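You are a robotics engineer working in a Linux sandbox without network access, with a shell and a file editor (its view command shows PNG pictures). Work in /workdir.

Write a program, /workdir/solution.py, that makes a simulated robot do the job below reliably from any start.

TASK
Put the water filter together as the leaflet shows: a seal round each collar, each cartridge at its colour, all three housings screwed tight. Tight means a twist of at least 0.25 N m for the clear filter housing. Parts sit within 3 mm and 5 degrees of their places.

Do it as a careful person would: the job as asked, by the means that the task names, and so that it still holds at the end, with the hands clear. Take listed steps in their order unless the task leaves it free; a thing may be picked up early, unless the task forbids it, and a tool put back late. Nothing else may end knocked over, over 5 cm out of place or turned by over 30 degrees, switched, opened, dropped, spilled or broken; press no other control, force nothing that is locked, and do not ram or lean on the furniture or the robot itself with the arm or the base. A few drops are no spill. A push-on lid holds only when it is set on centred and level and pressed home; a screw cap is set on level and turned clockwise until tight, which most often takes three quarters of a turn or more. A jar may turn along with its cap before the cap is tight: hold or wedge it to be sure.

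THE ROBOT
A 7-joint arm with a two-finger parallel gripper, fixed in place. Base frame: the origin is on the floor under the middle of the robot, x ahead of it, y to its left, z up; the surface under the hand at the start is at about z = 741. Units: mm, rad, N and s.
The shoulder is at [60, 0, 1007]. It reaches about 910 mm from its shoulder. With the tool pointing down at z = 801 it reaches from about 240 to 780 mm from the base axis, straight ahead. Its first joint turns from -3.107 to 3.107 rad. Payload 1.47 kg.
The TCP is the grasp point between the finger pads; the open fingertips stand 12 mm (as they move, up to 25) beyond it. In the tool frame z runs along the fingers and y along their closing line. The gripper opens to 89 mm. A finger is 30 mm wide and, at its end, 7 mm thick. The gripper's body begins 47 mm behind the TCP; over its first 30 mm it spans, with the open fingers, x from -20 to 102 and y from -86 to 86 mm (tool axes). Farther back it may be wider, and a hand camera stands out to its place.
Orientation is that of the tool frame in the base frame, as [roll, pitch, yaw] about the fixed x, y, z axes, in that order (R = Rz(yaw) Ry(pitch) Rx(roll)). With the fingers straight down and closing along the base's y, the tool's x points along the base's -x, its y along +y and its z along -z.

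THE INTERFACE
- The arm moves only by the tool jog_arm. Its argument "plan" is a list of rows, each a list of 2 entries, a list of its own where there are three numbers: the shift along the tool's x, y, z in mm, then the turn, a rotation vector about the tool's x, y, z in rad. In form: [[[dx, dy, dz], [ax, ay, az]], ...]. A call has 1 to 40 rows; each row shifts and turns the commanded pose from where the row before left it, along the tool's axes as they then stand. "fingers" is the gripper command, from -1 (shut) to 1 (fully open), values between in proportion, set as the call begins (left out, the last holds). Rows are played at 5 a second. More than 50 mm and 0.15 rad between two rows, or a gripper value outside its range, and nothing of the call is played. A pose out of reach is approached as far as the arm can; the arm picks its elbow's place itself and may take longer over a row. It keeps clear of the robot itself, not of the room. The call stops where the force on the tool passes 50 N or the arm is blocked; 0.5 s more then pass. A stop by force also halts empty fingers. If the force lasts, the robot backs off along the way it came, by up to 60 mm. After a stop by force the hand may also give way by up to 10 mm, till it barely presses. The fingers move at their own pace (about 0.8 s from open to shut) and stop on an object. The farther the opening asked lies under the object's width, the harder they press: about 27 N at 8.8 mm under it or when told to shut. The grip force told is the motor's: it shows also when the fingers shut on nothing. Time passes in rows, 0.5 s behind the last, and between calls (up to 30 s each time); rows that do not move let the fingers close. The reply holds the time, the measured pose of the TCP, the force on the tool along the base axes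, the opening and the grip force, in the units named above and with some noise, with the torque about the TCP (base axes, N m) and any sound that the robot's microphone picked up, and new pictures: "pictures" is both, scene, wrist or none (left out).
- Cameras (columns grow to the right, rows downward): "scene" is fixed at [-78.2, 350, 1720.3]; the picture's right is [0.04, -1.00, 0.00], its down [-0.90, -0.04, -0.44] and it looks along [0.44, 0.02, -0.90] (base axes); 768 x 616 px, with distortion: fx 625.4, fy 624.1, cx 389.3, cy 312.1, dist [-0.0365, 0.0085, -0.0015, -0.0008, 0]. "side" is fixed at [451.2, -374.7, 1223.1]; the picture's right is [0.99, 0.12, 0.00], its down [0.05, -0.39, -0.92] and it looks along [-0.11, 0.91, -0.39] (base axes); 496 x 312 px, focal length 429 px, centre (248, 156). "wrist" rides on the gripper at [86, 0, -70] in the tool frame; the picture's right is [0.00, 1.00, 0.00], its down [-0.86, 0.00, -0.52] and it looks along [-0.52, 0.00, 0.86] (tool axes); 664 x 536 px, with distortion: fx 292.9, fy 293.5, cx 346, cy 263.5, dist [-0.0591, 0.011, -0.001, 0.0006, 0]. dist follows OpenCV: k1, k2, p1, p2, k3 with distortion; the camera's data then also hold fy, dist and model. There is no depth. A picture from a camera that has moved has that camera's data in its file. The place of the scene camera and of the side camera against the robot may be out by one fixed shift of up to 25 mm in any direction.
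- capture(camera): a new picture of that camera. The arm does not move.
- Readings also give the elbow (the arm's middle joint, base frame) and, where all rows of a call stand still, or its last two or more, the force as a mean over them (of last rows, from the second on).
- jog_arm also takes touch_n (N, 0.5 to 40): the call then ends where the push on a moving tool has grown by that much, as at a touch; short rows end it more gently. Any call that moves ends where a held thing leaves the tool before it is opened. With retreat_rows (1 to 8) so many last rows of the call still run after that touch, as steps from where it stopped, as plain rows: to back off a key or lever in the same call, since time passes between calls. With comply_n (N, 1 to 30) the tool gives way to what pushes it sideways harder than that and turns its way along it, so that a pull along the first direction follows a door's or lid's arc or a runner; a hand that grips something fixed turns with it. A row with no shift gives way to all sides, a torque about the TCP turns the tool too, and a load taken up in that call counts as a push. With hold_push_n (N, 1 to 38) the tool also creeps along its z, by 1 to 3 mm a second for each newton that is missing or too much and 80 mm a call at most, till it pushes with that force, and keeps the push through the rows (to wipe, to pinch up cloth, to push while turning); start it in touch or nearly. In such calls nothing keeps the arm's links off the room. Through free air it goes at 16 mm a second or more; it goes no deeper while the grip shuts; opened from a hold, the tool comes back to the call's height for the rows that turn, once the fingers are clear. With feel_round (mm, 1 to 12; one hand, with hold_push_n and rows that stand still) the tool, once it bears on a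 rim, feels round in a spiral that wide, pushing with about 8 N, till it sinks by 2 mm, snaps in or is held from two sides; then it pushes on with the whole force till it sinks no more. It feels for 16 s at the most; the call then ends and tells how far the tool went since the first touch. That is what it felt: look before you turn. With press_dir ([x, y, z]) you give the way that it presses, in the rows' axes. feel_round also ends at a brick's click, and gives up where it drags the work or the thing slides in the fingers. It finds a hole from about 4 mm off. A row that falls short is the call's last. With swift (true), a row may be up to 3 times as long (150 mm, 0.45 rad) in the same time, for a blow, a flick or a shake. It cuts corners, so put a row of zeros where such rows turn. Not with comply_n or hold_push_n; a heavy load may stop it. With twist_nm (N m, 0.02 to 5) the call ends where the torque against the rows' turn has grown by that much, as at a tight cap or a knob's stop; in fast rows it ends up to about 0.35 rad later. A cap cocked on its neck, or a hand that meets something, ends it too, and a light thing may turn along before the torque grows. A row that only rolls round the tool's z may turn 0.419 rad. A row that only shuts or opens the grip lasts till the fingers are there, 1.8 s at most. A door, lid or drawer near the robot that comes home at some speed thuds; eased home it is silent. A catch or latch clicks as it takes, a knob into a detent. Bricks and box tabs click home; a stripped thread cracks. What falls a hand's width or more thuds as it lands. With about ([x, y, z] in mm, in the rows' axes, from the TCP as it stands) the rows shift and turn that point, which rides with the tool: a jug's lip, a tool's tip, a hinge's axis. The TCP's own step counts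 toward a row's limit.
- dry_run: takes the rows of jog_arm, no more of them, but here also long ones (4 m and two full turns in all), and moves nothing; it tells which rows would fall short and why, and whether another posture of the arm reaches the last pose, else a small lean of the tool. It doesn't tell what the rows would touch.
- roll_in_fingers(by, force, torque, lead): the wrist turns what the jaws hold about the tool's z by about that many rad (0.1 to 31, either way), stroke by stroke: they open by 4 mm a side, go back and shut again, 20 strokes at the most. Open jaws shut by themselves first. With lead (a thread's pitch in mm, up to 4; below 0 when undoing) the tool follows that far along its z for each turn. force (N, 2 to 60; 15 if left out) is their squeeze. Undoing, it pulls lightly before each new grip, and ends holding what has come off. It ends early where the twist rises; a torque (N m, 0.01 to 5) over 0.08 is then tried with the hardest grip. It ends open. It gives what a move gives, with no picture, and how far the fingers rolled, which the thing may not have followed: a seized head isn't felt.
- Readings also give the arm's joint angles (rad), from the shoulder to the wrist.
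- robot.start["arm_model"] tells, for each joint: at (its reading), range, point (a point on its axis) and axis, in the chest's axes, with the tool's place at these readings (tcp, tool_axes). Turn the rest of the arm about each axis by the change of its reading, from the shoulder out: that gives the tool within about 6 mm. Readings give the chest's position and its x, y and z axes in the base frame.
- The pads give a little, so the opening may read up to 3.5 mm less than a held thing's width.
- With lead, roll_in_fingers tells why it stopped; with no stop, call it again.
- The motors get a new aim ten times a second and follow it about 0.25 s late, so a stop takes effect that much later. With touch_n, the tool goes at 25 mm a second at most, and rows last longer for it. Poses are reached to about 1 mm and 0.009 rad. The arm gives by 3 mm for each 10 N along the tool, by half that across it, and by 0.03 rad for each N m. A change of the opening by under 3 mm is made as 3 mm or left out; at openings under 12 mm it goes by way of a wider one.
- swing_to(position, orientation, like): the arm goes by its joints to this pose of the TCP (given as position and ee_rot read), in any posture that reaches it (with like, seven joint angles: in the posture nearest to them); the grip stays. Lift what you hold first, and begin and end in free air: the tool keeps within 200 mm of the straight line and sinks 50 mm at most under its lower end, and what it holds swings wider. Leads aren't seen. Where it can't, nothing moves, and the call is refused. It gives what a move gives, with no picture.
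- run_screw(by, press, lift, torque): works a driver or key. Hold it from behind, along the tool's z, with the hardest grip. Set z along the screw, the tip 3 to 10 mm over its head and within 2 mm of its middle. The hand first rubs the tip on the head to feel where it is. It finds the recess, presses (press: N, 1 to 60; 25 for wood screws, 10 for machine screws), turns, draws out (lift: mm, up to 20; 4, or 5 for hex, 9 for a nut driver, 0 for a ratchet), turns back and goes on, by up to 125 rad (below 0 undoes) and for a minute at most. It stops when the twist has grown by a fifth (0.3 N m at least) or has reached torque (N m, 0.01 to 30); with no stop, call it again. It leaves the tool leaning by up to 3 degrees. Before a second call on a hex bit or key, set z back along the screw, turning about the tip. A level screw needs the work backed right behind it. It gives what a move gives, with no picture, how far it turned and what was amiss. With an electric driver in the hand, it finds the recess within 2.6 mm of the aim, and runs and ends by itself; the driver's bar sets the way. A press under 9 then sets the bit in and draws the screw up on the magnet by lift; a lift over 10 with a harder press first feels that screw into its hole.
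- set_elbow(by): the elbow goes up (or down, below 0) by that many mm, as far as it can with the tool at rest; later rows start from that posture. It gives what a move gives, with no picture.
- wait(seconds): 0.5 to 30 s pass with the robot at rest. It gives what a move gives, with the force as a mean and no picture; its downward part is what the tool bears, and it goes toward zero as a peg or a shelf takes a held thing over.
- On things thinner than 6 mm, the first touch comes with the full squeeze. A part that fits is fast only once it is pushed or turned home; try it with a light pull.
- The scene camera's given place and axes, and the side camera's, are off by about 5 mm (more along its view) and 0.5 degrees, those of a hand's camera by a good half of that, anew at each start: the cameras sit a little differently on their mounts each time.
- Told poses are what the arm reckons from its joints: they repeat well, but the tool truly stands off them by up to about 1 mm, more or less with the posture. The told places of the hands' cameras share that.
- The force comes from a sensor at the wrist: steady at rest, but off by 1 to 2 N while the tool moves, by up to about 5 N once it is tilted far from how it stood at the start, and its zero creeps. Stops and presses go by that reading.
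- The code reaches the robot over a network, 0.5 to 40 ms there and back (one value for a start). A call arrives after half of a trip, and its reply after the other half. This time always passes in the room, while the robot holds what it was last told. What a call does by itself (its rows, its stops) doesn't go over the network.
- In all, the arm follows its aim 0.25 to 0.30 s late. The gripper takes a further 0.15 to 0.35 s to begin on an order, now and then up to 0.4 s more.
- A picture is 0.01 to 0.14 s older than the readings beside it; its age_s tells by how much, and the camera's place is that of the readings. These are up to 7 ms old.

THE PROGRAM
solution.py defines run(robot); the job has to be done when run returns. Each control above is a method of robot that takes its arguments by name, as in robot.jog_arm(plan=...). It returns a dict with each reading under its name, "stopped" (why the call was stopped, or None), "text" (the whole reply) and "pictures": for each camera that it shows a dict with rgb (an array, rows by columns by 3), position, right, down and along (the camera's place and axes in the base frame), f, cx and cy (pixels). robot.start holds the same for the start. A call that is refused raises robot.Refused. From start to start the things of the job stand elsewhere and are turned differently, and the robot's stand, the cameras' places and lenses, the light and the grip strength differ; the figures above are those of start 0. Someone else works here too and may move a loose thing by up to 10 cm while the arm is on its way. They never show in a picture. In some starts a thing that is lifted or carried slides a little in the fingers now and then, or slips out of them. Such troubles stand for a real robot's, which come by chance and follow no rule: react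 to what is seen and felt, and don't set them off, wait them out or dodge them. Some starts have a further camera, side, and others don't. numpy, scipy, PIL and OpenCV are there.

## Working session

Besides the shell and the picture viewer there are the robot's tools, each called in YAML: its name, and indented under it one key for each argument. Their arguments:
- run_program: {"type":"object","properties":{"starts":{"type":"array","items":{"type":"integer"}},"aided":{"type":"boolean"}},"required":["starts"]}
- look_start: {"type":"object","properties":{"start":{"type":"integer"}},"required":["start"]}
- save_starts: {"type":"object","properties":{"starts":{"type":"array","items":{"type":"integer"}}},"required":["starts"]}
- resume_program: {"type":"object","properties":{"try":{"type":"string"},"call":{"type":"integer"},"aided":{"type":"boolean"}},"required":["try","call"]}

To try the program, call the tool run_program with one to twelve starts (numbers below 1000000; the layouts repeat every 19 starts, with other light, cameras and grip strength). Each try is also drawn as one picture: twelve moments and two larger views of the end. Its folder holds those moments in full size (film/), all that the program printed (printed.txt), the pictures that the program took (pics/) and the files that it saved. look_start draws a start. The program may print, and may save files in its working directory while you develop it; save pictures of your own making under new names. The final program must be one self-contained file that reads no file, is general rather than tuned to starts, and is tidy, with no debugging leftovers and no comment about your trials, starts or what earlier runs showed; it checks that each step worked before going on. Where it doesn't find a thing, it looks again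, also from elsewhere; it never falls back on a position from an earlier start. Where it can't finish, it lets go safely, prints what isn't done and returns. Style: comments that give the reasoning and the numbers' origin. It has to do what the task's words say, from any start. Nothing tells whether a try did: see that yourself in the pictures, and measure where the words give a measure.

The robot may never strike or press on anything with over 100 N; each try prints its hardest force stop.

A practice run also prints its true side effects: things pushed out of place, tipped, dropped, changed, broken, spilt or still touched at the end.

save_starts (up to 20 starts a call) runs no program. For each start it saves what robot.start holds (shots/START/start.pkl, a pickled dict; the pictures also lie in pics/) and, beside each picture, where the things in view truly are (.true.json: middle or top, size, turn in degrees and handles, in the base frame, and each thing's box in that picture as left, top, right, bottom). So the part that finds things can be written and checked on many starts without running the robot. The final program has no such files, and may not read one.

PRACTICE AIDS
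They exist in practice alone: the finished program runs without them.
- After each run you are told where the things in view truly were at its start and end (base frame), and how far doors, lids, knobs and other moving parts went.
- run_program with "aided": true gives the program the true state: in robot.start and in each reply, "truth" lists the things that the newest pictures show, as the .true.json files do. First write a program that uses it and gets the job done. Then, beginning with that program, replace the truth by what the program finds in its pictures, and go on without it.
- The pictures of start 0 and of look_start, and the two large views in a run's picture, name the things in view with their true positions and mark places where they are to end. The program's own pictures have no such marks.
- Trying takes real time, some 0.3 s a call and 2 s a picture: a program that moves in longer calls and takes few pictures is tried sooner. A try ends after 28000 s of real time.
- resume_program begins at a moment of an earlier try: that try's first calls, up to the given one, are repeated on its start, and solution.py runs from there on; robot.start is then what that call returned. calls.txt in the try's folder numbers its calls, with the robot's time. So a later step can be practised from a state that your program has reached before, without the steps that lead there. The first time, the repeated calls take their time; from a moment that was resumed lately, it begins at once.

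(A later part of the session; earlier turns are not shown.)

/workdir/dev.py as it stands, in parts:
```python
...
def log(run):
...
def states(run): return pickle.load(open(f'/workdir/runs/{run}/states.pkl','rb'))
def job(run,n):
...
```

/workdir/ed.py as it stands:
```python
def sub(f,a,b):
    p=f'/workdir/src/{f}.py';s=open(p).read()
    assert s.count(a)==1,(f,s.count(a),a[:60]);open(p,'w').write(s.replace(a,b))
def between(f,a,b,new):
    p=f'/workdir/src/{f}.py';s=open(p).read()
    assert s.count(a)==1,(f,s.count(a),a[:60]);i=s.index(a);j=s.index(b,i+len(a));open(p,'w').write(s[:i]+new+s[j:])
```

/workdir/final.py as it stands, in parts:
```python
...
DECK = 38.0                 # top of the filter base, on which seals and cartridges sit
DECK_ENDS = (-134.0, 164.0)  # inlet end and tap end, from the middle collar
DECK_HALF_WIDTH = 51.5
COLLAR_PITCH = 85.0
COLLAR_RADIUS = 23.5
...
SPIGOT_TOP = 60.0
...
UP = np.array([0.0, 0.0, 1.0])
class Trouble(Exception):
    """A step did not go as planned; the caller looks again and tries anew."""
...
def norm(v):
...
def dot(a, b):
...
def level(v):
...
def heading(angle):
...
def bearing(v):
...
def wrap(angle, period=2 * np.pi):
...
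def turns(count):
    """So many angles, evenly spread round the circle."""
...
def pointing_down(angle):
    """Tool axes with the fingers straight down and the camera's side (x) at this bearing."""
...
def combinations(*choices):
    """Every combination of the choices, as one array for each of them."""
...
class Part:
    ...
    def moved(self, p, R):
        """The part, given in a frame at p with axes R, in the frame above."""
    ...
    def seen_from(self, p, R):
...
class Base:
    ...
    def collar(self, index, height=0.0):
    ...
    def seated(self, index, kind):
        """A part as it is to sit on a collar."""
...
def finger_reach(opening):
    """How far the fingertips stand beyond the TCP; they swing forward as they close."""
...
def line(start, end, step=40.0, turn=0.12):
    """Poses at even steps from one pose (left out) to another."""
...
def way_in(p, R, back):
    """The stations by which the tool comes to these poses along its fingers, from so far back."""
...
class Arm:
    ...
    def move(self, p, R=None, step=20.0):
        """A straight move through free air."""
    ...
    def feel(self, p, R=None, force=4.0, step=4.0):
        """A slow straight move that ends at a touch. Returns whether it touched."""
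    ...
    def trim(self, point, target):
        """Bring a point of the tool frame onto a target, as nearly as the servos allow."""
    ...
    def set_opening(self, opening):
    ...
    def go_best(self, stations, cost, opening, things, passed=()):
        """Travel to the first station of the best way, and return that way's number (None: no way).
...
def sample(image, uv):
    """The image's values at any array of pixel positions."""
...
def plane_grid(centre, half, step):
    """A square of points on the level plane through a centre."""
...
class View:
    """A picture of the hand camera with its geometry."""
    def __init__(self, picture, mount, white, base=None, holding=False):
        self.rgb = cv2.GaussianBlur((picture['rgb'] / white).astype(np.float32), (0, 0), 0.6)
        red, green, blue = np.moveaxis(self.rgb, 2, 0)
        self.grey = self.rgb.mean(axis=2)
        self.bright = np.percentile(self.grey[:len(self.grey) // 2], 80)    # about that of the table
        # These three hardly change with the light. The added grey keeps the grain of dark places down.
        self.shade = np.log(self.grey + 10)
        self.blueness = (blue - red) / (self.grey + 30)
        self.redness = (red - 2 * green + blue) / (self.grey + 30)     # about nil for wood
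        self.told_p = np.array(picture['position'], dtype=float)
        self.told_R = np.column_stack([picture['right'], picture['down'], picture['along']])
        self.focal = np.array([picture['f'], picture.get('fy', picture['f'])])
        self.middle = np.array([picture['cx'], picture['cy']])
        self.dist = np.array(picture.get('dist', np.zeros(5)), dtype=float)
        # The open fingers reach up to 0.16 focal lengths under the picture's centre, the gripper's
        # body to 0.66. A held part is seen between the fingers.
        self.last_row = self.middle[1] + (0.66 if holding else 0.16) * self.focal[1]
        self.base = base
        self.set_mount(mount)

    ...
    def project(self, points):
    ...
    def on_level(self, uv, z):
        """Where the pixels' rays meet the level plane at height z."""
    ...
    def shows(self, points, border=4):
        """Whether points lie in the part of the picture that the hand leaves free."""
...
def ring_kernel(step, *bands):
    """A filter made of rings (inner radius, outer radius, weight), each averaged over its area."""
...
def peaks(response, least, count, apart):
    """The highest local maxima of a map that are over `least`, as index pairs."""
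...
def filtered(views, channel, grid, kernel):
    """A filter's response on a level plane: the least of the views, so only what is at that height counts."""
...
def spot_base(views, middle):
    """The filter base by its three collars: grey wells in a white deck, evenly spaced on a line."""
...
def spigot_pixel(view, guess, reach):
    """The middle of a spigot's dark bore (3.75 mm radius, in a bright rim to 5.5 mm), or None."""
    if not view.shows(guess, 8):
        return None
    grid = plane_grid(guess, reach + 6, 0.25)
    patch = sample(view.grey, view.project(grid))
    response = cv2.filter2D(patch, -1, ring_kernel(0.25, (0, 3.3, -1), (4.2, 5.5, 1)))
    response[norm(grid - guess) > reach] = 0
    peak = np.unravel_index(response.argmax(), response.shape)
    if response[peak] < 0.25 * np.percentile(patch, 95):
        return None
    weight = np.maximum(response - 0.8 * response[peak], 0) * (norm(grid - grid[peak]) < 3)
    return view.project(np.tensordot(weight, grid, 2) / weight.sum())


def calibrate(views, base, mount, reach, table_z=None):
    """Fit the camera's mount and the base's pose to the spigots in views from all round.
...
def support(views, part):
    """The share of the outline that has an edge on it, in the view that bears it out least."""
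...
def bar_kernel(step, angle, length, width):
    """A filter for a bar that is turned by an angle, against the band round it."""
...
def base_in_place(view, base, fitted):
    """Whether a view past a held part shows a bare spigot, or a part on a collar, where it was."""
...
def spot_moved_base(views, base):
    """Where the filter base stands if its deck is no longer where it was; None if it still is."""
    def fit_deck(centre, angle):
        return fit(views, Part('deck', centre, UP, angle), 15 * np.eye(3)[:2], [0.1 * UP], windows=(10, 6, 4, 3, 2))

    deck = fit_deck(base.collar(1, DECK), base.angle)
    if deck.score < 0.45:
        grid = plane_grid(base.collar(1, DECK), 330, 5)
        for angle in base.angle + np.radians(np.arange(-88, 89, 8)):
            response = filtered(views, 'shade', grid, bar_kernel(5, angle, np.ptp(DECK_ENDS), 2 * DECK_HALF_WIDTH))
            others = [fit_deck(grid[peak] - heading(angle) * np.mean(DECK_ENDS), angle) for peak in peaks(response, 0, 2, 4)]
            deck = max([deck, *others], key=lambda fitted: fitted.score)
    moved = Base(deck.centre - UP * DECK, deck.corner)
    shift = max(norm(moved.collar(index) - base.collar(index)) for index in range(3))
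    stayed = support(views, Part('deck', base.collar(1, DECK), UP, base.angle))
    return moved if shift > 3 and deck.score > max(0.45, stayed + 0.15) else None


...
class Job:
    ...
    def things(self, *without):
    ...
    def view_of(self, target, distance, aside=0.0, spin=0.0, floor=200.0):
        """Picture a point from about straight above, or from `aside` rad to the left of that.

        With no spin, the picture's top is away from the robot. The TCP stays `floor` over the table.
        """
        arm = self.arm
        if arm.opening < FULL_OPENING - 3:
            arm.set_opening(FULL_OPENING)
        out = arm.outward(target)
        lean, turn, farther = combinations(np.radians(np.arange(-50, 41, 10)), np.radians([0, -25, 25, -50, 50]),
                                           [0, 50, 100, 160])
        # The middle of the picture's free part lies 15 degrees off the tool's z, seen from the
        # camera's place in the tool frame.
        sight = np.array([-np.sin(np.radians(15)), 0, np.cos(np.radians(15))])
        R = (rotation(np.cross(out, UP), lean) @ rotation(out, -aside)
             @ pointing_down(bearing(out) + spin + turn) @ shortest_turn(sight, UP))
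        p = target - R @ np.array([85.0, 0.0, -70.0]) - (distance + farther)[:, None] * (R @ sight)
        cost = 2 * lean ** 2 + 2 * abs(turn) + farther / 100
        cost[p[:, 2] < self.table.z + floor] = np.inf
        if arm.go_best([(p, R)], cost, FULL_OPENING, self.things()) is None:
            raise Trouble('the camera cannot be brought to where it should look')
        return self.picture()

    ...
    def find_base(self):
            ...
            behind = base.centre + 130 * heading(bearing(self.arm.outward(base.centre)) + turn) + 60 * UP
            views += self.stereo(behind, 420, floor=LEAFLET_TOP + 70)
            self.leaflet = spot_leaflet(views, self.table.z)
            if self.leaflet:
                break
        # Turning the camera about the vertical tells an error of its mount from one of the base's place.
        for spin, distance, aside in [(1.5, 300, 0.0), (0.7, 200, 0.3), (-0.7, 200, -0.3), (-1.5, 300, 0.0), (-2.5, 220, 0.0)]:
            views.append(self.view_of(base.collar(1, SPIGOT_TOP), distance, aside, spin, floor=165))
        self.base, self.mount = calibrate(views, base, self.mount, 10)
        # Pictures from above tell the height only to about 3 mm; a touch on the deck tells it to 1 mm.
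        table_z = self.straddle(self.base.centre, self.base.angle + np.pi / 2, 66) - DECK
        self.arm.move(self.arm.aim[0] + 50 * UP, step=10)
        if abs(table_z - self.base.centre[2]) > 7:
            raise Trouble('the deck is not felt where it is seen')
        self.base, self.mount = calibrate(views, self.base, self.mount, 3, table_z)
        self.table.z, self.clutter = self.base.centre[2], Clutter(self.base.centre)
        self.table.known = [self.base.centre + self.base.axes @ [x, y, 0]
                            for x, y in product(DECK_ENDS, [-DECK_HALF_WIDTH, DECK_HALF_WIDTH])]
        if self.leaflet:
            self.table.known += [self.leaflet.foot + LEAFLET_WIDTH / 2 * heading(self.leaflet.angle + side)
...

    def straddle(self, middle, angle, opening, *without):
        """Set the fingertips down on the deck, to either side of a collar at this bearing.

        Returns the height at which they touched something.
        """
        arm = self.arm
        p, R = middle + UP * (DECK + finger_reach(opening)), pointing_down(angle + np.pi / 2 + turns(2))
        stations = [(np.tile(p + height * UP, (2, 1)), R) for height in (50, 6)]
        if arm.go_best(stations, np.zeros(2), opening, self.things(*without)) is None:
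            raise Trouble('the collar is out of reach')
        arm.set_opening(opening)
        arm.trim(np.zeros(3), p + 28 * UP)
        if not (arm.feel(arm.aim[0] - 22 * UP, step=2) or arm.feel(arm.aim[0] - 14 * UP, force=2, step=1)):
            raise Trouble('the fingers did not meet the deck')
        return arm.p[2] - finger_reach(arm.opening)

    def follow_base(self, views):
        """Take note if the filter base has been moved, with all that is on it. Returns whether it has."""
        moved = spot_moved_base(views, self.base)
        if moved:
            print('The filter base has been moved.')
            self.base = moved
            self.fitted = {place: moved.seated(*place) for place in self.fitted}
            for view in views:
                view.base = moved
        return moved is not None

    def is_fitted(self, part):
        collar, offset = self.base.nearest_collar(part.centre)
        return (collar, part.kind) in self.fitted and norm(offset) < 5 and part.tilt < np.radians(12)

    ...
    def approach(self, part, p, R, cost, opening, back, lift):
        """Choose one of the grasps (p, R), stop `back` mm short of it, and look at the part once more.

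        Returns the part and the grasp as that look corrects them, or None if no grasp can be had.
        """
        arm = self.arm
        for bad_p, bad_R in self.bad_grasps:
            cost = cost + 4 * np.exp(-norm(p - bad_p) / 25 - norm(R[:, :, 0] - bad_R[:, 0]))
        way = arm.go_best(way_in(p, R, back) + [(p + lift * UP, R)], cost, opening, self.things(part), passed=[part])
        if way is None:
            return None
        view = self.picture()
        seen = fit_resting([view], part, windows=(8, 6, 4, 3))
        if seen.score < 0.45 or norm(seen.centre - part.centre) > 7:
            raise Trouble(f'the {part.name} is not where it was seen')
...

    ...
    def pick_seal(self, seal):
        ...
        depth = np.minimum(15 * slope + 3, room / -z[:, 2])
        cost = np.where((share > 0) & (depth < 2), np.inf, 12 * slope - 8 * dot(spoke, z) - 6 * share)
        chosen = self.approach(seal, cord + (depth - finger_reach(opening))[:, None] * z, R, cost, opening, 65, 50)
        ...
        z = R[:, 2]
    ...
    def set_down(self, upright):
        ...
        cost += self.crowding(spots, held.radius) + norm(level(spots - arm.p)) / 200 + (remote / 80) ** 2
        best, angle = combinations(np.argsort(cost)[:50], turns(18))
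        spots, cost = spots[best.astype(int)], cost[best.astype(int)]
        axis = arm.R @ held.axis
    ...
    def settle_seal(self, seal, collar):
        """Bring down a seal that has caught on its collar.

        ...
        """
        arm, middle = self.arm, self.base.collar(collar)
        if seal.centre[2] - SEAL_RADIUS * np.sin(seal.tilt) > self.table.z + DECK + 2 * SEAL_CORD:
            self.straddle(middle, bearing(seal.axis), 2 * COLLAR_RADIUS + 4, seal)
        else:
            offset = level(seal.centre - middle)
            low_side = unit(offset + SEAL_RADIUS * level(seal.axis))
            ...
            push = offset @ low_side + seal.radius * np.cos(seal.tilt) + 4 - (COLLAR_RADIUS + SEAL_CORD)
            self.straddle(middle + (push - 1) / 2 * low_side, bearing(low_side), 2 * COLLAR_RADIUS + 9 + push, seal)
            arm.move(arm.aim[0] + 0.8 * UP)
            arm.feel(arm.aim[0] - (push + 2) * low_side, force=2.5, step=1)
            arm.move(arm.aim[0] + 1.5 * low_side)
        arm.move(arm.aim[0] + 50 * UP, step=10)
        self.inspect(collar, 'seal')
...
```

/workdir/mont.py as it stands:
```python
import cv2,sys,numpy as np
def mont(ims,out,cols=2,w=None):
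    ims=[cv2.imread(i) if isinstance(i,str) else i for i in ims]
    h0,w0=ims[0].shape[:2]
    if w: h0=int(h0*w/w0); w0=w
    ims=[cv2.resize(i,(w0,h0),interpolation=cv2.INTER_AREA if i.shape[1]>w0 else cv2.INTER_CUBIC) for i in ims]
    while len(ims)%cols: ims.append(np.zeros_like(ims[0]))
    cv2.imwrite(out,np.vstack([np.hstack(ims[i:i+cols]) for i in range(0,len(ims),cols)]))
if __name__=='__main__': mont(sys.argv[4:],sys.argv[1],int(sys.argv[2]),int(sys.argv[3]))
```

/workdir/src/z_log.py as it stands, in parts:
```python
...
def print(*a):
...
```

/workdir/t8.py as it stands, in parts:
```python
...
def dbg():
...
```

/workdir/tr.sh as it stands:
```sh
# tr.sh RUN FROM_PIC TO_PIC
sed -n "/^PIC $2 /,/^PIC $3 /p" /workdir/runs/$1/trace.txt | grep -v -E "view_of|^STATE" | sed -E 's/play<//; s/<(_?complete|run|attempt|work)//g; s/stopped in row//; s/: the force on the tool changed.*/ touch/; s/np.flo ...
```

```bash
cd /workdir && python3 - <<'E'
from ed import *
sub('a_head','DECK_ENDS = (-134.0, 164.0)','DECK_ENDS = (-134.3, 164.3)')
sub('a_head','DECK_HALF_WIDTH = 51.5','DECK_HALF_WIDTH = 52.2')
between('e_job','''        if moved:
            print('The filter base has been moved.')''','''    def is_fitted''','''        if moved is None:
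            return False
        fitted = {place: part.seen_from(self.base.centre, self.base.axes).moved(moved.centre, moved.axes)
                  for place, part in self.fitted.items()}
        # Other things have straight edges too, so a spigot or a fitted part must bear the new place out.
        if not all(base_in_place(view, moved, fitted) for view in views):
            return False
        print('The filter base has been moved.')
        self.base, self.fitted = moved, fitted
        for view in views:
            view.base = moved
        return True

''')
E
python3 t25.py 041_start38 041_start43 041_start45 041_start48 038_start41 038_start44 034_start3 034_start5 | cut -c1-40
cat > t26.py <<'E'
# pretend the base was elsewhere: is it found again, and borne out?
from dev import *
rng=np.random.default_rng(0)
for run in sys.argv[1:]:
    L=log(run);n=0;out=[]
    while n<min(len(L)-1,100):
        if 'inspect' in L[n]['by'] and 'inspect' in L[n+1]['by']:
            V=[view(L,n),view(L,n+1)];b=V[0].base;F={k:b.seated(*k) for k in L[n]['fitted']}
            old=Base(b.centre+heading(rng.uniform(0,7))*rng.uniform(5,100),b.angle+rng.normal()*.15)
            m=spot_moved_base(V,old)
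            out.append((m and round(float(norm(m.centre-b.centre)),1),m and int(all(base_in_place(v,m,{k:m.seated(*k) for k in F}) for v in V)),int(all(base_in_place(v,old,{k:old.seated(*k) for k in F}) for v in V))))
            n+=2
        else: n+=1
    print(run,out)
E
python3 t26.py 041_start43 034_start5
```

```text
041_start38 [0.25 0.55 0.69 0.75] {'y-':
041_start43 [0.5  0.65 0.68 0.86] {'y-':
041_start45 [0.39 0.55 0.69 0.83] {'y-':
041_start48 [0.7  0.75 0.78 0.91] {'y-':
038_start41 [0.7  0.74 0.84 0.94] {'y-':
038_start44 [0.27 0.68 0.77 0.91] {'y-':
034_start3 [0.67 0.69 0.73 0.91] {'y-': 
034_start5 [0.39 0.69 0.73 0.88] {'y-': 
041_start43 [(0.5, 1, 0), (0.8, 1, 0), (0.2, 1, 0), (0.7, 1, 0), (None, None, 0), (None, None, 0), (45.3, 0, 0), (156.5, 0, 0), (156.7, 0, 0), (None, None, 0), (None, None, 0), (1.0, 1, 0)]
034_start5 [(0.6, 1, 0), (0.7, 1, 0), (1.0, 1, 0), (1.2, 1, 0), (None, None, 0), (None, None, 0), (16.6, 0, 0), (24.9, 0, 0), (None, None, 0), (None, None, 0)]
```

```bash
cd /workdir && python3 - <<'E'
from t8 import *
dbg()
run='041_start40'
n=[n for n,s in enumerate(states(run)) if 'out of reach' in str(s[0])][0]
j=job(run,n);s=min(j.loose,key=lambda p:norm(p.centre-j.tried[-1]));print((s.centre-j.base.centre)@j.base.axes,s.axis@j.base.axes)
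try: j.settle_seal(s,2)
except Trouble as t: print(t)
E
bash tr.sh 041_start40 41 42 170; python3 dev.py 3 440 041_start40 41 42 43 041_start45 0 1 2
```

```text
[86.18  0.14 48.48] [0.3  0.02 0.95]
   rank 2 ik [1, 1] all 1 left 0 {'Base': 2} 
the collar is out of reach
PIC 41 ['look_past_part', 'carry_to_collar', 'fit_seal', 'attempt']
hand seal seen [0.4 0.1 -0.4] tilt 3 true (([0.8, 0.3, 0.6]), 3)
254.4 _play2<move<trim<fit_seal n1 {} p[459.5 465.1 831.5] e[-0.1 0.2 -0.3] F[0.1, 0.1, 0.2] T-0.04 w8.5 q[1.1 0.8 0. 1.4 -0.8 1.3 0.6] 
257.4 _play2<feel<fit_seal n17 {'touch_n': 2} p[461.2 464.4 820.1] e[1.6 -0.5 13.3] F[1.2, -0.6, 1.6] T-0.07 w7.1 q[1.1 0.8 0. 1.4 -0.8 1.3 0.6] 12 touch
258.7 set_opening<release<fit_seal n2 {'fingers': -0.66} p[458.8 466.1 818.5] e[-2.4 1.7 -1.6] F[-1.3, 0.4, -1.0] T-0.07 w15.3 q[1.1 0.8 0. 1.4 -0.8 1.3 0.6] 
260.3 _play2<move<fit_seal n5 {} p[460. 465.1 868.8] e[-1.2 0.7 -1.3] F[0.1, 0.1, -0.2] T-0.05 w15.3 q[1.1 0.7 0. 1.4 -0.8 1.4 0.5] 
```

View /workdir/v/a.png

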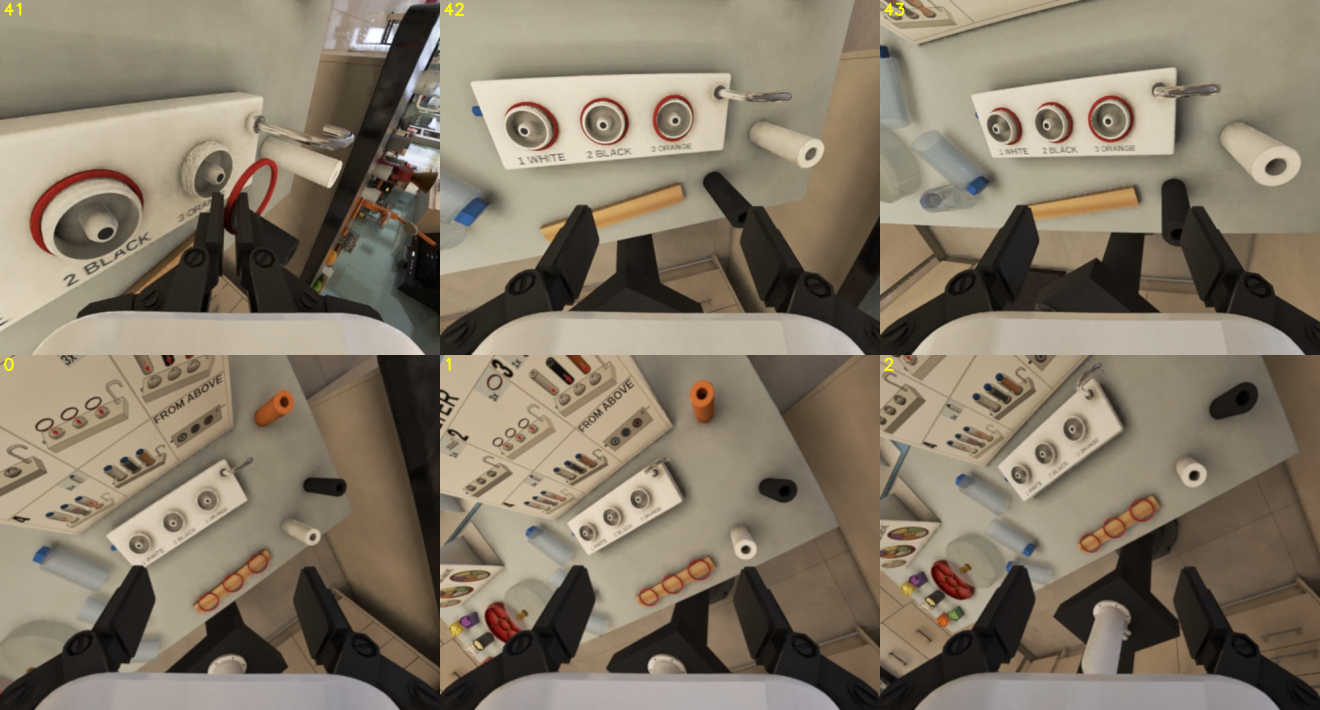

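```bash
cd /workdir && cat > t27.py <<'E'
from dev import *
def contrast(view,guess,reach=5):
    if not view.shows(guess,8): return np.nan
    grid = plane_grid(guess, reach + 6, 0.25)
    patch = sample(view.grey, view.project(grid))
    response = cv2.filter2D(patch, -1, ring_kernel(0.25, (0, 3.3, -1), (4.2, 5.5, 1)))
    response[norm(grid - guess) > reach] = 0
    return response.max()/np.percentile(patch,95)
for run in sorted(r.split('/')[1] for r in glob.glob('runs/0[34][0-9]_*/log.pkl')):
    if run[:3] not in ('033','034','035','038','041'): continue
    L=log(run);n=next(k for k,e in enumerate(L) if 'look_at' in e['by']);b=Base(*L[n]['base'])
    C=np.array([[contrast(view(L,k),b.collar(i,SPIGOT_TOP)) for i in range(3)] for k in range(n)])
    print(run,n,np.sort(C[:2].ravel())[:2],'near',np.nanmin(C[-5:],axis=1), 'd0 %.0f'%norm(view(L,0).p-b.collar(1,60)))
E
python3 t27.py
```

```text
033_start10 9 [0.45 0.46] near [0.58 0.63 0.61 0.59 0.68] d0 422
033_start11 9 [0.51 0.57] near [0.65 0.69 0.66 0.65 0.72] d0 399
033_start12 9 [0.47 0.53] near [0.64 0.67 0.7  0.64 0.71] d0 399
033_start14 9 [0.32 0.38] near [0.6  0.61 0.64 0.6  0.69] d0 454
033_start15 9 [0.42 0.5 ] near [0.61 0.66 0.67 0.62 0.72] d0 441
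033_start9 9 [0.43 0.51] near [0.64 0.67 0.65 0.65 0.69] d0 440
034_start16 9 [0.33 0.38] near [0.5  0.59 0.54 0.52 0.64] d0 431
034_start17 11 [0.28 0.35] near [0.52 0.58 0.54 0.54 0.65] d0 432
034_start18 9 [0.28 0.35] near [0.48 0.55 0.53 0.51 0.63] d0 400
034_start2 9 [0.46 0.54] near [0.66 0.68 0.69 0.65 0.73] d0 421
034_start3 9 [0.35 0.43] near [0.54 0.58 0.57 0.55 0.64] d0 411
034_start5 9 [0.39 0.44] near [0.59 0.61 0.62 0.58 0.67] d0 406
035_start19 9 [0.41 0.47] near [0.65 0.66 0.7  0.65 0.73] d0 402
035_start21 9 [0.55 0.58] near [0.68 0.71 0.71 0.67 0.74] d0 403
035_start23 9 [0.32 0.41] near [0.56 0.59 0.61 0.56 0.64] d0 397
035_start25 9 [0.47 0.55] near [0.64 0.69 0.67 0.64 0.72] d0 397
035_start28 9 [0.39 0.44] near [0.57 0.64 0.62 0.59 0.68] d0 415
035_start33 9 [0.39 0.45] near [0.66 0.7  0.69 0.66 0.73] d0 414
038_start39 9 [0.5 0.6] near [0.69 0.72 0.69 0.69 0.76] d0 392
038_start41 9 [0.4  0.48] near [0.58 0.63 0.62 0.59 0.68] d0 400
038_start44 9 [0.3 0.4] near [0.49 0.56 0.52 0.51 0.6 ] d0 406
038_start46 9 [0.4  0.48] near [0.6  0.61 0.63 0.61 0.67] d0 441
038_start49 9 [0.51 0.58] near [0.64 0.68 0.65 0.65 0.7 ] d0 404
038_start51 9 [0.53 0.54] near [0.65 0.7  0.68 0.64 0.73] d0 401
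038_start54 9 [0.44 0.52] near [0.64 0.68 0.67 0.65 0.72] d0 398
038_start56 9 [0.41 0.5 ] near [0.6  0.69 0.63 0.6  0.71] d0 433
041_start38 9 [0.35 0.45] near [0.62 0.64 0.68 0.63 0.7 ] d0 466
041_start40 9 [0.4 0.4] near [0.54 0.58 0.58 0.54 0.65] d0 399
041_start42 9 [0.54 0.6 ] near [0.69 0.7  0.73 0.7  0.75] d0 419
041_start43 9 [0.3  0.37] near [0.53 0.55 0.59 0.54 0.62] d0 408
041_start45 15 [0.16 0.24] near [0.5  0.58 0.53 0.5  0.63] d0 415
041_start47 9 [0.3 0.3] near [0.48 0.53 0.52 0.5  0.61] d0 403
041_start48 9 [0.49 0.55] near [0.64 0.69 0.66 0.64 0.73] d0 384
041_start50 9 [0.43 0.46] near [0.56 0.59 0.62 0.56 0.63] d0 424
```

```bash
cd /workdir && python3 - <<'E'
from ed import *
sub('c_view','''    if response[peak] < 0.25 * np.percentile(patch, 95):
''','''    # From over 260 mm, the bore is under 9 pixels wide, and a soft lens takes much of its contrast.
    if response[peak] < 0.25 * min(1, 260 / norm(guess - view.p)) ** 2 * np.percentile(patch, 95):
''')
sub('d_parts','''            deck = max([deck, *others], key=lambda fitted: fitted.score)
    moved''','''            deck = max([deck, *others], key=lambda fitted: fitted.score)
    moved''')
E
cat > t28.py <<'E'
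from dev import *
from multiprocessing import Pool
def one(run):
    L=log(run);n=next(k for k,e in enumerate(L) if 'look_at' in e['by']);b=Base(*L[n]['base']);out=[]
    for blur in (0,0.8):
        V=[]
        for k in (0,1):
            p=dict(L[k]['pic']);im=cv2.imdecode(p['rgb'],1);p['rgb']=cv2.GaussianBlur(im,(0,0),blur) if blur else im;V.append(View(p,np.zeros(6),np.ones(3)))
        m=level(sum(v.on_level(v.middle+[0,-v.focal[1]*np.tan(np.radians(16.2))],741) for v in V)/2)+UP*741
        try:
            g=spot_base(V,m);c,_=calibrate(V,g,np.zeros(6),9);e=norm(level(c.centre-b.centre));out.append('ok' if e<6 and abs(wrap(c.angle-b.angle))<.03 and abs(c.centre[2]-b.centre[2])<8 else f'BAD {c.centre-b.centre} {wrap(c.angle-b.angle):.2f}')
        except Trouble as t: out.append(str(t)[-20:])
    return run,out
cv2.setNumThreads(1)
R=[r for r in sorted(r.split('/')[1] for r in glob.glob('runs/0[34][0-9]_*/log.pkl')) if r[:3] in ('033','034','035','038','041')]
for run,out in Pool(2).imap(one,R):
    if out!=['ok','ok']: print(run,out)
print(len(R))
E
python3 t28.py
```

```text
034_start17 ['e are not to be seen', 'e are not to be seen']
041_start48 ['BAD [-6.49 -1.96 -0.53] 0.00', 'BAD [-6.49 -1.96 -0.68] 0.00']
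34
```

```bash
cd /workdir && python3 - <<'E'
from dev import *
L=log('034_start17');n=11;b=Base(*L[n]['base'])
V=[view(L,k,np.zeros(6)) for k in (0,1)]
m=level(sum(v.on_level(v.middle+[0,-v.focal[1]*np.tan(np.radians(16.2))],741) for v in V)/2)+UP*741
g=spot_base(V,m);print(g,b,L[-1]['mount'])
print([[spigot_pixel(v,g.collar(i,60),9) for i in range(3)] for v in V],[[view(L,k).project(b.collar(i,60)) for i in range(3)] for k in (0,1)])
# margin of the second calibration: how far are spigots from where the first estimate puts them?
for run in ['041_start48','041_start38','041_start45','041_start47','038_start44','034_start18','033_start14']:
    L=log(run);n=next(k for k,e in enumerate(L) if 'look_at' in e['by']);b=Base(*L[n]['base']);V=[view(L,k,np.zeros(6)) for k in (0,1)]
    m=level(sum(v.on_level(v.middle+[0,-v.focal[1]*np.tan(np.radians(16.2))],741) for v in V)/2)+UP*741
    c,_=calibrate(V,spot_base(V,m),np.zeros(6),9)
    print(run,L[-1]['mount'][:3],[round(max(norm(view(L,k,np.zeros(6)).on_level(view(L,k).project(b.collar(i,60)),c.centre[2]+60)-c.collar(i,60)) for i in range(3)),1).item() for k in range(n-5,n)])
E
```

```text
Base(centre=array([ 486.28, -184.87,  741.  ]), angle=np.float64(0.6270706625890183)) Base(centre=array([ 486.65, -102.57,  735.4 ]), angle=np.float64(-1.5604686374946584)) [-0.18 -1.47 -1.52 -0.    0.   -0.  ]
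[[array([408.14, 296.16]), array([363.85, 272.77]), None], [None, array([349.02, 274.52]), array([300.15, 249.03])]] [[array([257.75, 322.32]), array([311.56, 297.31]), array([364.03, 272.81])], [array([254.65, 305.47]), array([298.77, 291.11]), array([348.61, 274.83])]]
041_start48 [ 2.89 -5.24 -0.25] [9.6, 6.5, 6.2, 9.2, 12.9]
041_start38 [ 0.21  1.04 -5.62] [2.4, 2.2, 3.5, 3.6, 3.5]
041_start45 [ 2.8  -3.28 -4.4 ] [4.8, 3.9, 5.8, 7.2, 8.5]
041_start47 [-2.13  1.18  4.3 ] [5.0, 2.6, 4.5, 5.8, 7.2]
038_start44 [-0.2  -3.99 -0.92] [5.8, 4.2, 4.8, 6.2, 8.6]
034_start18 [ 0.01 -0.45  3.4 ] [4.5, 6.0, 6.7, 5.0, 6.3]
033_start14 [ 1.32 -1.96 -1.29] [1.8, 2.8, 5.0, 3.1, 3.5]
```

```bash
cd /workdir && python3 - <<'E'
from ed import *
sub('e_job','self.base, self.mount = calibrate(views, base, self.mount, 10)','self.base, self.mount = calibrate(views, base, self.mount, 14)')
sub('e_job','cost = cost + 4 * np.exp(-norm(p - bad_p) / 25 - norm(R[:, :, 0] - bad_R[:, 0]))','cost = cost + 8 * np.exp(-norm(p - bad_p) / 25 - norm(np.cross(R[:, :, 1], bad_R[:, 1])))')
sub('e_job','12 * slope - 8 * dot(spoke, z) - 6 * share','12 * slope - 5 * dot(spoke, z) - 6 * share')
E
python3 - <<'E'
import os; os.chdir('/workdir')
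from dev import *
for run,ks in [('041_start48',range(38,62,2)),('041_start50',range(47,64,2))]:
    L=log(run)
    for k in ks:
        b=Base(*L[k]['base']);print(k,L[k]['by'][1:3],[(((np.array(t['centre'])-b.centre)@b.axes).round(),t['tilt']) for t in L[k]['truth'] if 'white' in t['name']])
E
bash tr.sh 041_start48 39 44 130 | grep -v "^PIC"; echo;  bash tr.sh 041_start50 48 59 150 | grep -v -E "^PIC|set_opening<appr|move<appr"
```

```text
38 ['stereo', 'look_at'] [(array([-233.,  -47.,   20.]), 90)]
40 ['grasp', 'pick_lying'] [(array([-233.,  -47.,   20.]), 90)]
42 ['stereo', 'look_at'] [(array([ 98., 116.,  19.]), 90)]
44 ['stereo', 'look_at'] [(array([ 99., 116.,  19.]), 90)]
46 ['grasp', 'pick_lying'] [(array([ 99., 116.,  19.]), 90)]
48 ['stereo', 'look_at'] [(array([ 97., 117.,  19.]), 90)]
50 ['stereo', 'look_at'] [(array([100., 117.,  20.]), 90)]
52 ['grasp', 'pick_lying'] [(array([100., 117.,  20.]), 90)]
54 ['stereo', 'look_at'] [(array([ 97., 117.,  19.]), 90)]
56 ['stereo', 'inspect'] [(array([ 97., 117.,  19.]), 90)]
58 ['stereo', 'look_at'] [(array([ 97., 117.,  19.]), 90)]
60 ['grasp', 'pick_lying'] [(array([ 97., 117.,  19.]), 90)]
47 ['stereo', 'look_at'] [(array([202.,   6.,  21.]), 90)]
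49 ['stereo', 'look_at'] [(array([202.,   6.,  21.]), 90)]
51 ['stereo', 'look_at'] [(array([208.,  66.,  20.]), 90)]
53 ['grasp', 'pick_lying'] [(array([208.,  66.,  20.]), 90)]
55 ['stereo', 'inspect'] [(array([208.,  66.,  20.]), 90)]
57 ['stereo', 'look_at'] [(array([208.,  66.,  20.]), 90)]
59 ['stereo', 'inspect'] [(array([-117., -129.,   20.]), 90)]
61 ['stereo', 'inspect'] [(array([-119., -129.,   20.]), 90)]
63 ['stereo', 'look_at'] [(array([-119., -129.,   20.]), 90)]
266.2 _play2<travel<go_best<approach n24 {} p[735.8 318.1 853.6] e[0.4 0. 0.9] F[0.3, 0.0, -0.1] T-0.01 w88.9 q[0.2 1. 0.5 0.9 -0.
267.9 set_opening<approach<grasp<pick_lying<fetch n2 {'fingers': 0.23} p[734.9 318.9 852.8] e[-0.7 0.8 -0.4] F[0.1, 0.2, -0.2] T0.
268.8 _play2<move<approach<grasp n1 {} p[735.9 318.6 851.7] e[-0.6 0.6 -1. ] F[0.3, 0.1, -0.1] T-0.01 w54.7 q[0.3 1.1 0.5 0.9 -0.8
272.7 _play2<feel<grasp<pick_lying n16 {'touch_n': 4.0} p[759.8 309.6 781.7] e[-0.2 0.8 -0.4] F[0.3, 0.3, -0.1] T-0.01 w54.7 q[0.3
273.4 _play2<move<trim<grasp n1 {} p[759.6 308.6 781.6] e[-0.5 0.4 -0.5] F[0.5, 0.2, -0.2] T-0.02 w54.7 q[0.3 1.2 0.5 0.8 -0.8 1.1
275.0 set_opening<take<lift<grasp<pick_lying n2 {'fingers': -1.0} p[759.8 308.7 781.4] e[-0.3 0.5 -0.7] F[0.2, 0.3, 0.0] T-0.02 w3
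276.4 _play2<move<lift<grasp n4 {} p[759.9 308.6 806. ] e[-0.2 0.4 -1.1] F[0.4, 0.1, -0.7] T-0.02 w38.4 q[0.3 1.2 0.5 0.8 -0.8 1.1
285.9 _play2<travel<go_best<set_down n40 {} p[474.8 336.6 970.7] e[-0.3 0.5 -0.7] F[0.1, 0.2, -0.8] T0.0 w38.4 q[0.1 0.2 0.6 1.8 -
290.8 _play2<travel<go_best<set_down n21 {} p[373. 394.9 820.9] e[-0.4 1.4 -0.5] F[0.0, 0.4, -0.3] T0.02 w38.4 q[0.2 0.3 0.6 2.2 0
294.2 _play2<feel<set_down<fetch n10 {'touch_n': 4.0} p[373.5 393.6 793.6] e[0.1 0.1 0.2] F[0.0, 0.4, -0.4] T0.01 w38.4 q[0.2 0.4 
296.8 _play2<feel<set_down<fetch n22 {'touch_n': 3} p[373.2 394.4 781.5] e[-0.2 0.9 20.1] F[-0.1, 0.2, 0.8] T0.02 w38.4 q[0.3 0.4 
298.2 set_opening<release<set_down<fetch<fit_cartridge n2 {'fingers': 0.26} p[372.9 393.7 781.2] e[-0.3 -0.7 -0.3] F[0.1, 0.4, 0.2
300.3 _play2<move<set_down<fetch n8 {} p[382.1 376. 858.7] e[-0.7 -0.6 0.7] F[0.2, 0.4, 0.2] T0.02 w56.2 q[0.2 0.2 0.6 2.2 0.3 0.7
314.2 _play2<travel<go_best<approach n13 {} p[370.8 383. 852.3] e[0.1 -0.2 -0.4] F[0.3, 0.6, -0.3] T-0.03 w88.9 q[0.2 0.3 0.8 2.2 
315.8 set_opening<approach<grasp<pick_lying<fetch n2 {'fingers': 0.23} p[371. 383.1 852.7] e[0.3 -0. 0.2] F[0.3, 0.4, -0.1] T-0.02
316.6 _play2<move<approach<grasp n1 {} p[372. 382.4 852.8] e[0.3 0. 0.1] F[0.2, 0.4, 0.0] T-0.03 w54.7 q[0.2 0.3 0.8 2.2 -0.7 0.8 
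320.4 _play2<feel<grasp<pick_lying n16 {'touch_n': 4.0} p[396.8 375.9 782. ] e[0.7 -0.1 -0.1] F[0.3, 0.6, 0.0] T-0.02 w54.7 q[0.3 
321.1 _play2<move<trim<grasp n1 {} p[396.7 376. 782.2] e[1.1 -0. 0.1] F[0.3, 0.5, 0.1] T-0.01 w54.7 q[0.3 0.5 0.6 2.2 -1. 0.7 -0.8
321.9 _play2<move<trim<grasp n1 {} p[395.6 376.2 782.2] e[0.4 0.2 0.3] F[0.3, 0.4, -0.1] T-0.01 w54.7 q[0.3 0.5 0.6 2.2 -1. 0.7 -0
322.6 _play2<move<trim<grasp n1 {} p[395.7 376.1 782.2] e[0.1 0.2 0.4] F[0.4, 0.5, 0.0] T-0.01 w54.7 q[0.3 0.5 0.6 2.2 -1. 0.7 -0.
324.2 set_opening<take<lift<grasp<pick_lying n2 {'fingers': -1.0} p[395.7 376.1 782.2] e[0.1 0.2 0.4] F[0.3, 0.5, 0.1] T-0.02 w38.
325.6 _play2<move<lift<grasp n4 {} p[396.1 376.1 806.9] e[0.5 0.2 0.1] F[0.1, 0.3, -0.5] T-0.01 w38.4 q[0.3 0.4 0.7 2.2 -0.9 0.7 -
327.7 _play2<travel<go_best<set_down n6 {} p[394.7 377.2 822.5] e[0.5 0.3 0.3] F[0.3, 0.5, -0.4] T-0.03 w38.4 q[0.3 0.4 0.7 2.2 -0
330.3 _play2<feel<set_down<fetch n10 {'touch_n': 4.0} p[394.6 377.7 794.2] e[0.4 0.8 0. ] F[0.1, 0.5, -0.5] T-0.03 w38.4 q[0.3 0.4
333.1 _play2<feel<set_down<fetch n22 {'touch_n': 3} p[394.7 377.2 782.4] e[0.5 0.3 20.2] F[0.1, 0.7, 0.3] T-0.04 w38.4 q[0.3 0.5 0
334.4 set_opening<release<set_down<fetch<fit_cartridge n2 {'fingers': 0.26} p[394.7 377.2 782.4] e[0. 0. 0.] F[0.2, 0.5, 0.0] T-0.
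336.6 _play2<move<set_down<fetch n8 {} p[374.9 381.8 858.9] e[-0.1 -0.4 0. ] F[0.2, 0.7, -0.1] T-0.04 w56.2 q[0.2 0.2 0.8 2.2 -0.7

302.6 set_opening<push_clear<fetch<fit_cartridge n2 {'fingers': -1.0} p[489.3 362.7 1078.4] e[0.7 -0.4 -0. ] F[-0.2, -0.8, 0.3] T0.04 w0.0 q[0.9 0.1 -
311.2 _play2<travel<go_best<push_clear n40 {} p[504.8 266.3 831.1] e[0.6 -0.9 -0.3] F[0.2, -0.3, -0.6] T0.01 w0.0 q[0.8 0.3 -0.3 2.2 0.8 0.6 2.5] 
314.8 _play2<feel<push_clear<fetch n15 {'touch_n': 4.0} p[508.6 288.5 775.4] e[0. -0.5 -0.3] F[0.2, -0.2, -0.5] T0.02 w0.0 q[0.8 0.4 -0.2 2.1 0.9 0.5 
319.1 _play2<feel<push_clear<fetch n19 {'touch_n': 5} p[571.7 328.9 775. ] e[0.2 -1. -0.7] F[0.6, -0.5, -0.5] T0.03 w0.0 q[0.8 0.6 -0.3 1.8 0.9 0.6 2.
319.9 _play2<move<push_clear<fetch n1 {} p[560.9 322.3 776.1] e[-0.5 -1. 0.4] F[0.5, -0.2, -0.6] T0.03 w0.0 q[0.8 0.6 -0.3 1.9 0.9 0.6 2.4] 
322.8 _play2<back_off<push_clear<fetch n12 {'touch_n': 10} p[556.8 301. 831.6] e[-0.2 -0.5 0.1] F[0.2, -0.2, -0.7] T0.01 w0.0 q[0.8 0.4 -0.3 2. 0.8 0.
345.1 _play2<travel<go_best<approach n38 {} p[643. 391.7 843.1] e[-0. -0.6 -0.1] F[-0.2, -0.3, 0.4] T0.01 w88.8 q[0.7 1. -0.1 0.8 -0. 1.3 0.1] 
351.2 _play2<feel<grasp<pick_lying n16 {'touch_n': 4.0} p[647.7 384.1 779.2] e[-0.5 1.2 10.3] F[0.4, -0.2, 1.0] T-0.01 w54.8 q[0.7 1.1 -0.1 0.9 -0. 1.
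!! ('the hand met something on its way to the white cartridge',)
>> Collar 1, white cartridge: the hand met something on its way to the white cartridge.
352.5 set_opening<release<recover n2 {'fingers': 0.59} p[647.6 384.1 779.3] e[-0.1 0. 0.1] F[0.1, -0.2, 0.5] T0.0 w71.0 q[0.7 1.1 -0.1 0.9 -0. 1.2 0.1
355.7 _play2<back_off<recover n13 {'touch_n': 10} p[643.4 391.4 838.9] e[-0.3 -0.2 0.3] F[-0.2, -0.4, 0.3] T0.01 w71.0 q[0.7 1. -0.1 0.8 -0.1 1.3 0.1]
inspect 0 white None
376.9 _play2<travel<go_best<approach n22 {} p[648.4 381. 844.8] e[-0.6 -0.3 0.8] F[0.1, -0.5, 0.4] T0.01 w88.8 q[0.6 1. -0.1 0.9 0.1 1.3 0. ] 
383.1 _play2<feel<grasp<pick_lying n15 {'touch_n': 4.0} p[649.1 381.7 774.6] e[0.1 0.6 5.6] F[-0.1, -0.5, 0.3] T0.0 w54.8 q[0.6 1.1 -0.1 0.9 0.1 1.1 0
383.8 _play2<move<trim<grasp n1 {} p[648.7 380.8 774.9] e[-0.3 -0.5 0.3] F[-0.3, -0.4, 0.6] T0.0 w54.8 q[0.6 1.1 -0.1 0.9 0.1 1.1 0. ] 
385.4 set_opening<take<lift<grasp<pick_lying n2 {'fingers': -1.0} p[648.4 380.8 774.8] e[-0.6 -0.5 0.2] F[0.1, -0.4, 0.2] T-0.01 w37.6 q[0.6 1.1 -0.1 
386.7 _play2<move<lift<grasp n4 {} p[648.7 381.5 799.4] e[-0.3 0.2 -0.2] F[0.0, -0.6, 0.0] T-0.01 w37.6 q[0.6 1. -0.1 0.9 0.1 1.2 0. ] 
!! ('there is no place to set the white cartridge down',)
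>> Collar 1, white cartridge: there is no place to set the white cartridge down.
417.6 _play2<move<recover n2 {} p[649. 380.7 820.2] e[0.3 -0.8 0.8] F[0.3, -0.3, -0.2] T0.0 w37.6 q[0.6 1. -0.1 0.9 0.1 1.2 0. ] 
438.3 _play2<travel<go_best<set_down n36 {} p[284.9 500.7 814.8] e[1.1 0.9 0. ] F[0.0, -0.2, -0.3] T-0.01 w37.6 q[1.4 0.5 -0.2 1.9 0.2 0.8 2.6] 
440.8 _play2<feel<set_down<recover n10 {'touch_n': 4.0} p[283. 500.1 787.2] e[-0.8 0.3 0.4] F[-0.3, -0.4, -0.2] T0.01 w37.6 q[1.4 0.5 -0.2 1.9 0.2 0.7
443.6 _play2<feel<set_down<recover n22 {'touch_n': 3} p[283.2 500.9 774.6] e[-0.6 1.1 19.8] F[-0.4, -0.3, 0.6] T0.01 w37.6 q[1.4 0.5 -0.2 1.9 0.2 0.7 
444.9 set_opening<release<set_down<recover n2 {'fingers': 0.24} p[283.9 500.2 774.9] e[0.7 -0.7 0.3] F[-0.2, -0.4, 0.1] T0.0 w55.4 q[1.4 0.5 -0.2 1.9 
447.1 _play2<move<set_down<recover n8 {} p[283.9 500.2 854.9] e[0.7 -0.6 0.3] F[0.0, -0.4, 0.0] T0.0 w55.4 q[1.4 0.4 -0.3 1.9 0.1 0.9 2.6] 
```

```bash
cd /workdir && python3 - <<'E'
from ed import *
between('e_job','''    def straddle(self''','''    def follow_base''','''    def straddle(self, collar, angle, opening, shift=0.0, without=None):
        """Set the fingertips down on the deck to either side of a collar, shifted so far along their line.

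        That line has about the bearing given, as the tap may be in the way. Returns its direction.
        """
        arm = self.arm
        turn, flip = combinations([0, 0.25, -0.25, 0.5, -0.5, 0.8, -0.8], turns(2))
        across, R = heading(angle + turn), pointing_down(angle + turn + flip + np.pi / 2)
        p = self.base.collar(collar, DECK + finger_reach(opening)) + shift * across
        way = arm.go_best(way_in(p + 6 * UP, R, 44), 10 * abs(turn), opening, self.things(without))
        if way is None:
            raise Trouble('the collar is out of reach')
        arm.set_opening(opening)
        arm.trim(np.zeros(3), p[way] + 28 * UP)
        if not (arm.feel(arm.aim[0] - 22 * UP, step=2) or arm.feel(arm.aim[0] - 14 * UP, force=2, step=1)):
            raise Trouble('the fingers did not meet the deck')
        return across[way]

''')
sub('e_job','''        table_z = self.straddle(self.base.centre, self.base.angle + np.pi / 2, 66) - DECK
''','''        self.straddle(1, self.base.angle + np.pi / 2, 66)
        table_z = self.arm.p[2] - finger_reach(self.arm.opening) - DECK
''')
sub('e_job','''        arm, middle = self.arm, self.base.collar(collar)
''','''        arm = self.arm
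''')
sub('e_job','self.straddle(middle, bearing(seal.axis), 2 * COLLAR_RADIUS + 4, seal)','self.straddle(collar, bearing(seal.axis), 2 * COLLAR_RADIUS + 4, without=seal)')
sub('e_job','offset = level(seal.centre - middle)','offset = level(seal.centre - self.base.collar(collar))')
sub('e_job','''            self.straddle(middle + (push - 1) / 2 * low_side, bearing(low_side), 2 * COLLAR_RADIUS + 9 + push, seal)
            arm.move(arm.aim[0] + 0.8 * UP)
            arm.feel(arm.aim[0] - (push + 2) * low_side, force=2.5, step=1)
            arm.move(arm.aim[0] + 1.5 * low_side)
''','''            side = self.straddle(collar, bearing(low_side), 2 * COLLAR_RADIUS + 9 + push, (push - 1) / 2, seal)
            arm.move(arm.aim[0] + 0.8 * UP)
            arm.feel(arm.aim[0] - (push + 2) * side, force=2.5, step=1)
            arm.move(arm.aim[0] + 1.5 * side)
''')
sub('e_job','''        best, angle = combinations(np.argsort(cost)[:50], turns(18))
''','''        if not upright:     # it is laid down because it could not be stood up from where it lay
            cost += sum(4 * np.exp(-norm(spots - centre) / 70) for centre in self.tried[-3:])
        best, angle = combinations(np.argsort(cost)[:50], turns(18))
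''')
sub('d_parts','''            deck = max([deck, *others], key=lambda fitted: fitted.score)
    moved''','''            deck = max([deck, *others], key=lambda fitted: fitted.score)
        # Its long sides fit even where it is out lengthwise.
        deck = max((fit_deck(deck.centre + shift * heading(deck.corner), deck.corner) for shift in range(-75, 76, 15)),
                   key=lambda fitted: fitted.score)
    moved''')
E
python3 t26.py 041_start43 034_start5; python3 - <<'E'
import os; os.chdir('/workdir')
from t8 import *
dbg()
run='041_start40'
n=[n for n,s in enumerate(states(run)) if 'out of reach' in str(s[0])][0]
j=job(run,n);s=min(j.loose,key=lambda p:norm(p.centre-j.tried[-1]));print(n)
try: j.settle_seal(s,2)
except Trouble as t: print(t, j.arm.R[:,1]@j.base.axes)
E
```

```text
041_start43 [(0.5, 1, 0), (0.8, 1, 0), (0.2, 1, 0), (0.7, 1, 0), (None, None, 0), (None, None, 0), (45.3, 0, 0), (156.5, 0, 0), (156.7, 0, 0), (None, None, 0), (None, None, 0), (1.0, 1, 0)]
034_start5 [(0.6, 1, 0), (0.7, 1, 0), (1.0, 1, 0), (1.2, 1, 0), (None, None, 0), (None, None, 0), (16.6, 0, 0), (24.9, 0, 0), (None, None, 0), (157.7, 0, 0)]
6
   rank 14 ik [12, 12, 12, 12] all 12 left 5 {'Base': 24} [ 0.8   0.61  0.    1.53 -0.    1.    0.12]
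   ok after 0 [ 0.57  0.63  0.3   1.53 -0.2   1.01  0.24]
the fingers did not meet the deck [ 0.98 -0.19  0.  ]
```

```bash
cd /workdir && python3 - <<'E'
from dev import *
for run in ['041_start43','034_start5']:
  L=log(run);ks=[k for k,e in enumerate(L) if 'inspect' in e['by']][::2]
  for n in ks[3:]:
    V=[view(L,n),view(L,n+1)];b=V[0].base;grid=plane_grid(b.collar(1,DECK)+15*heading(b.angle),330,5)
    r=filtered(V,'shade',grid,bar_kernel(5,b.angle,np.ptp(DECK_ENDS),2*DECK_HALF_WIDTH))
    print(n,round(support(V,Part('deck',b.collar(1,DECK),UP,b.angle)),2),round(r[66,66],2),[(((grid[p]-grid[66,66])@b.axes)[:2].round().tolist(),round(float(r[p]),2)) for p in peaks(r,0,3,4)])
E
```

```text
39 0.69 0.31 [([0.0, 0.0], 0.31), ([-17.0, -167.0], 0.27), ([-176.0, -185.0], 0.19)]
45 0.77 0.13 [([32.0, -158.0], 0.24), ([92.0, -159.0], 0.24), ([-154.0, -191.0], 0.2)]
51 0.81 -0.0 [([116.0, -147.0], 0.26), ([-173.0, -79.0], 0.23), ([-94.0, -185.0], 0.22)]
59 0.66 0.06 [([-10.0, -167.0], 0.28), ([-60.0, -162.0], 0.24), ([-138.0, -166.0], 0.2)]
64 0.66 0.07 [([-10.0, -167.0], 0.28), ([-170.0, -1.0], 0.17), ([136.0, 45.0], 0.15)]
73 0.5 0.03 [([-3.0, -166.0], 0.28), ([-170.0, -1.0], 0.16), ([136.0, 45.0], 0.16)]
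82 0.59 0.12 [([60.0, -157.0], 0.26), ([-14.0, -156.0], 0.24), ([-71.0, -159.0], 0.22)]
87 0.72 0.18 [([127.0, -150.0], 0.29), ([3.0, -152.0], 0.24), ([-98.0, -188.0], 0.22)]
96 0.64 0.2 [([127.0, -150.0], 0.29), ([3.0, -152.0], 0.24), ([-98.0, -188.0], 0.22)]
39 0.73 0.26 [([-24.0, -168.0], 0.27), ([0.0, 0.0], 0.26), ([-175.0, -193.0], 0.21)]
45 0.88 0.07 [([40.0, -157.0], 0.25), ([103.0, -154.0], 0.23), ([-153.0, -192.0], 0.21)]
51 0.73 -0.04 [([128.0, -149.0], 0.26), ([-177.0, -76.0], 0.23), ([-104.0, -189.0], 0.23)]
60 0.67 0.0 [([-2.0, -166.0], 0.27), ([86.0, -159.0], 0.21), ([-137.0, -166.0], 0.2)]
69 0.86 0.1 [([57.0, -160.0], 0.26), ([-63.0, -159.0], 0.22), ([-143.0, -188.0], 0.17)]
74 0.75 0.14 [([128.0, -149.0], 0.27), ([4.0, -152.0], 0.23), ([-86.0, -185.0], 0.21)]
83 0.67 0.15 [([128.0, -149.0], 0.27), ([4.0, -152.0], 0.23), ([-86.0, -185.0], 0.21)]
```

```bash
cd /workdir && python3 - <<'E'
from ed import *
sub('c_view','''        self.told_p = ''','''        self.relief = np.clip(self.shade - cv2.GaussianBlur(self.shade, (0, 0), 8), -0.06, 0.06)   # light and dark sides of edges
        self.told_p = ''')
sub('d_parts',"filtered(views, 'shade', grid, bar_kernel(5, angle, np.ptp(DECK_ENDS)","filtered(views, 'relief', grid, bar_kernel(5, angle, np.ptp(DECK_ENDS)")
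E
time python3 t26.py 041_start43 034_start5 038_start44
```

```text
041_start43 [(0.5, 1, 0), (0.8, 1, 0), (0.2, 1, 0), (0.7, 1, 0), (0.7, 1, 0), (0.8, 1, 0), (45.3, 0, 0), (1.1, 1, 0), (1.0, 1, 0), (0.7, 1, 0), (0.9, 1, 0), (1.0, 1, 0)]
034_start5 [(0.6, 1, 0), (0.7, 1, 0), (1.0, 1, 0), (1.2, 1, 0), (0.6, 1, 0), (1.1, 1, 0), (16.6, 0, 0), (24.9, 0, 0), (1.0, 1, 0), (1.3, 1, 0)]
038_start44 [(1.0, 1, 0), (0.8, 1, 0), (115.9, 0, 0), (0.4, 1, 0), (1.5, 1, 0), (52.4, 0, 0), (1.0, 1, 0), (0.5, 1, 0), (25.6, 0, 0), (1.0, 1, 1), (0.9, 1, 0), (0.7, 1, 0)]
real	0m32.335s
user	0m32.319s
sys	0m0.139s
```

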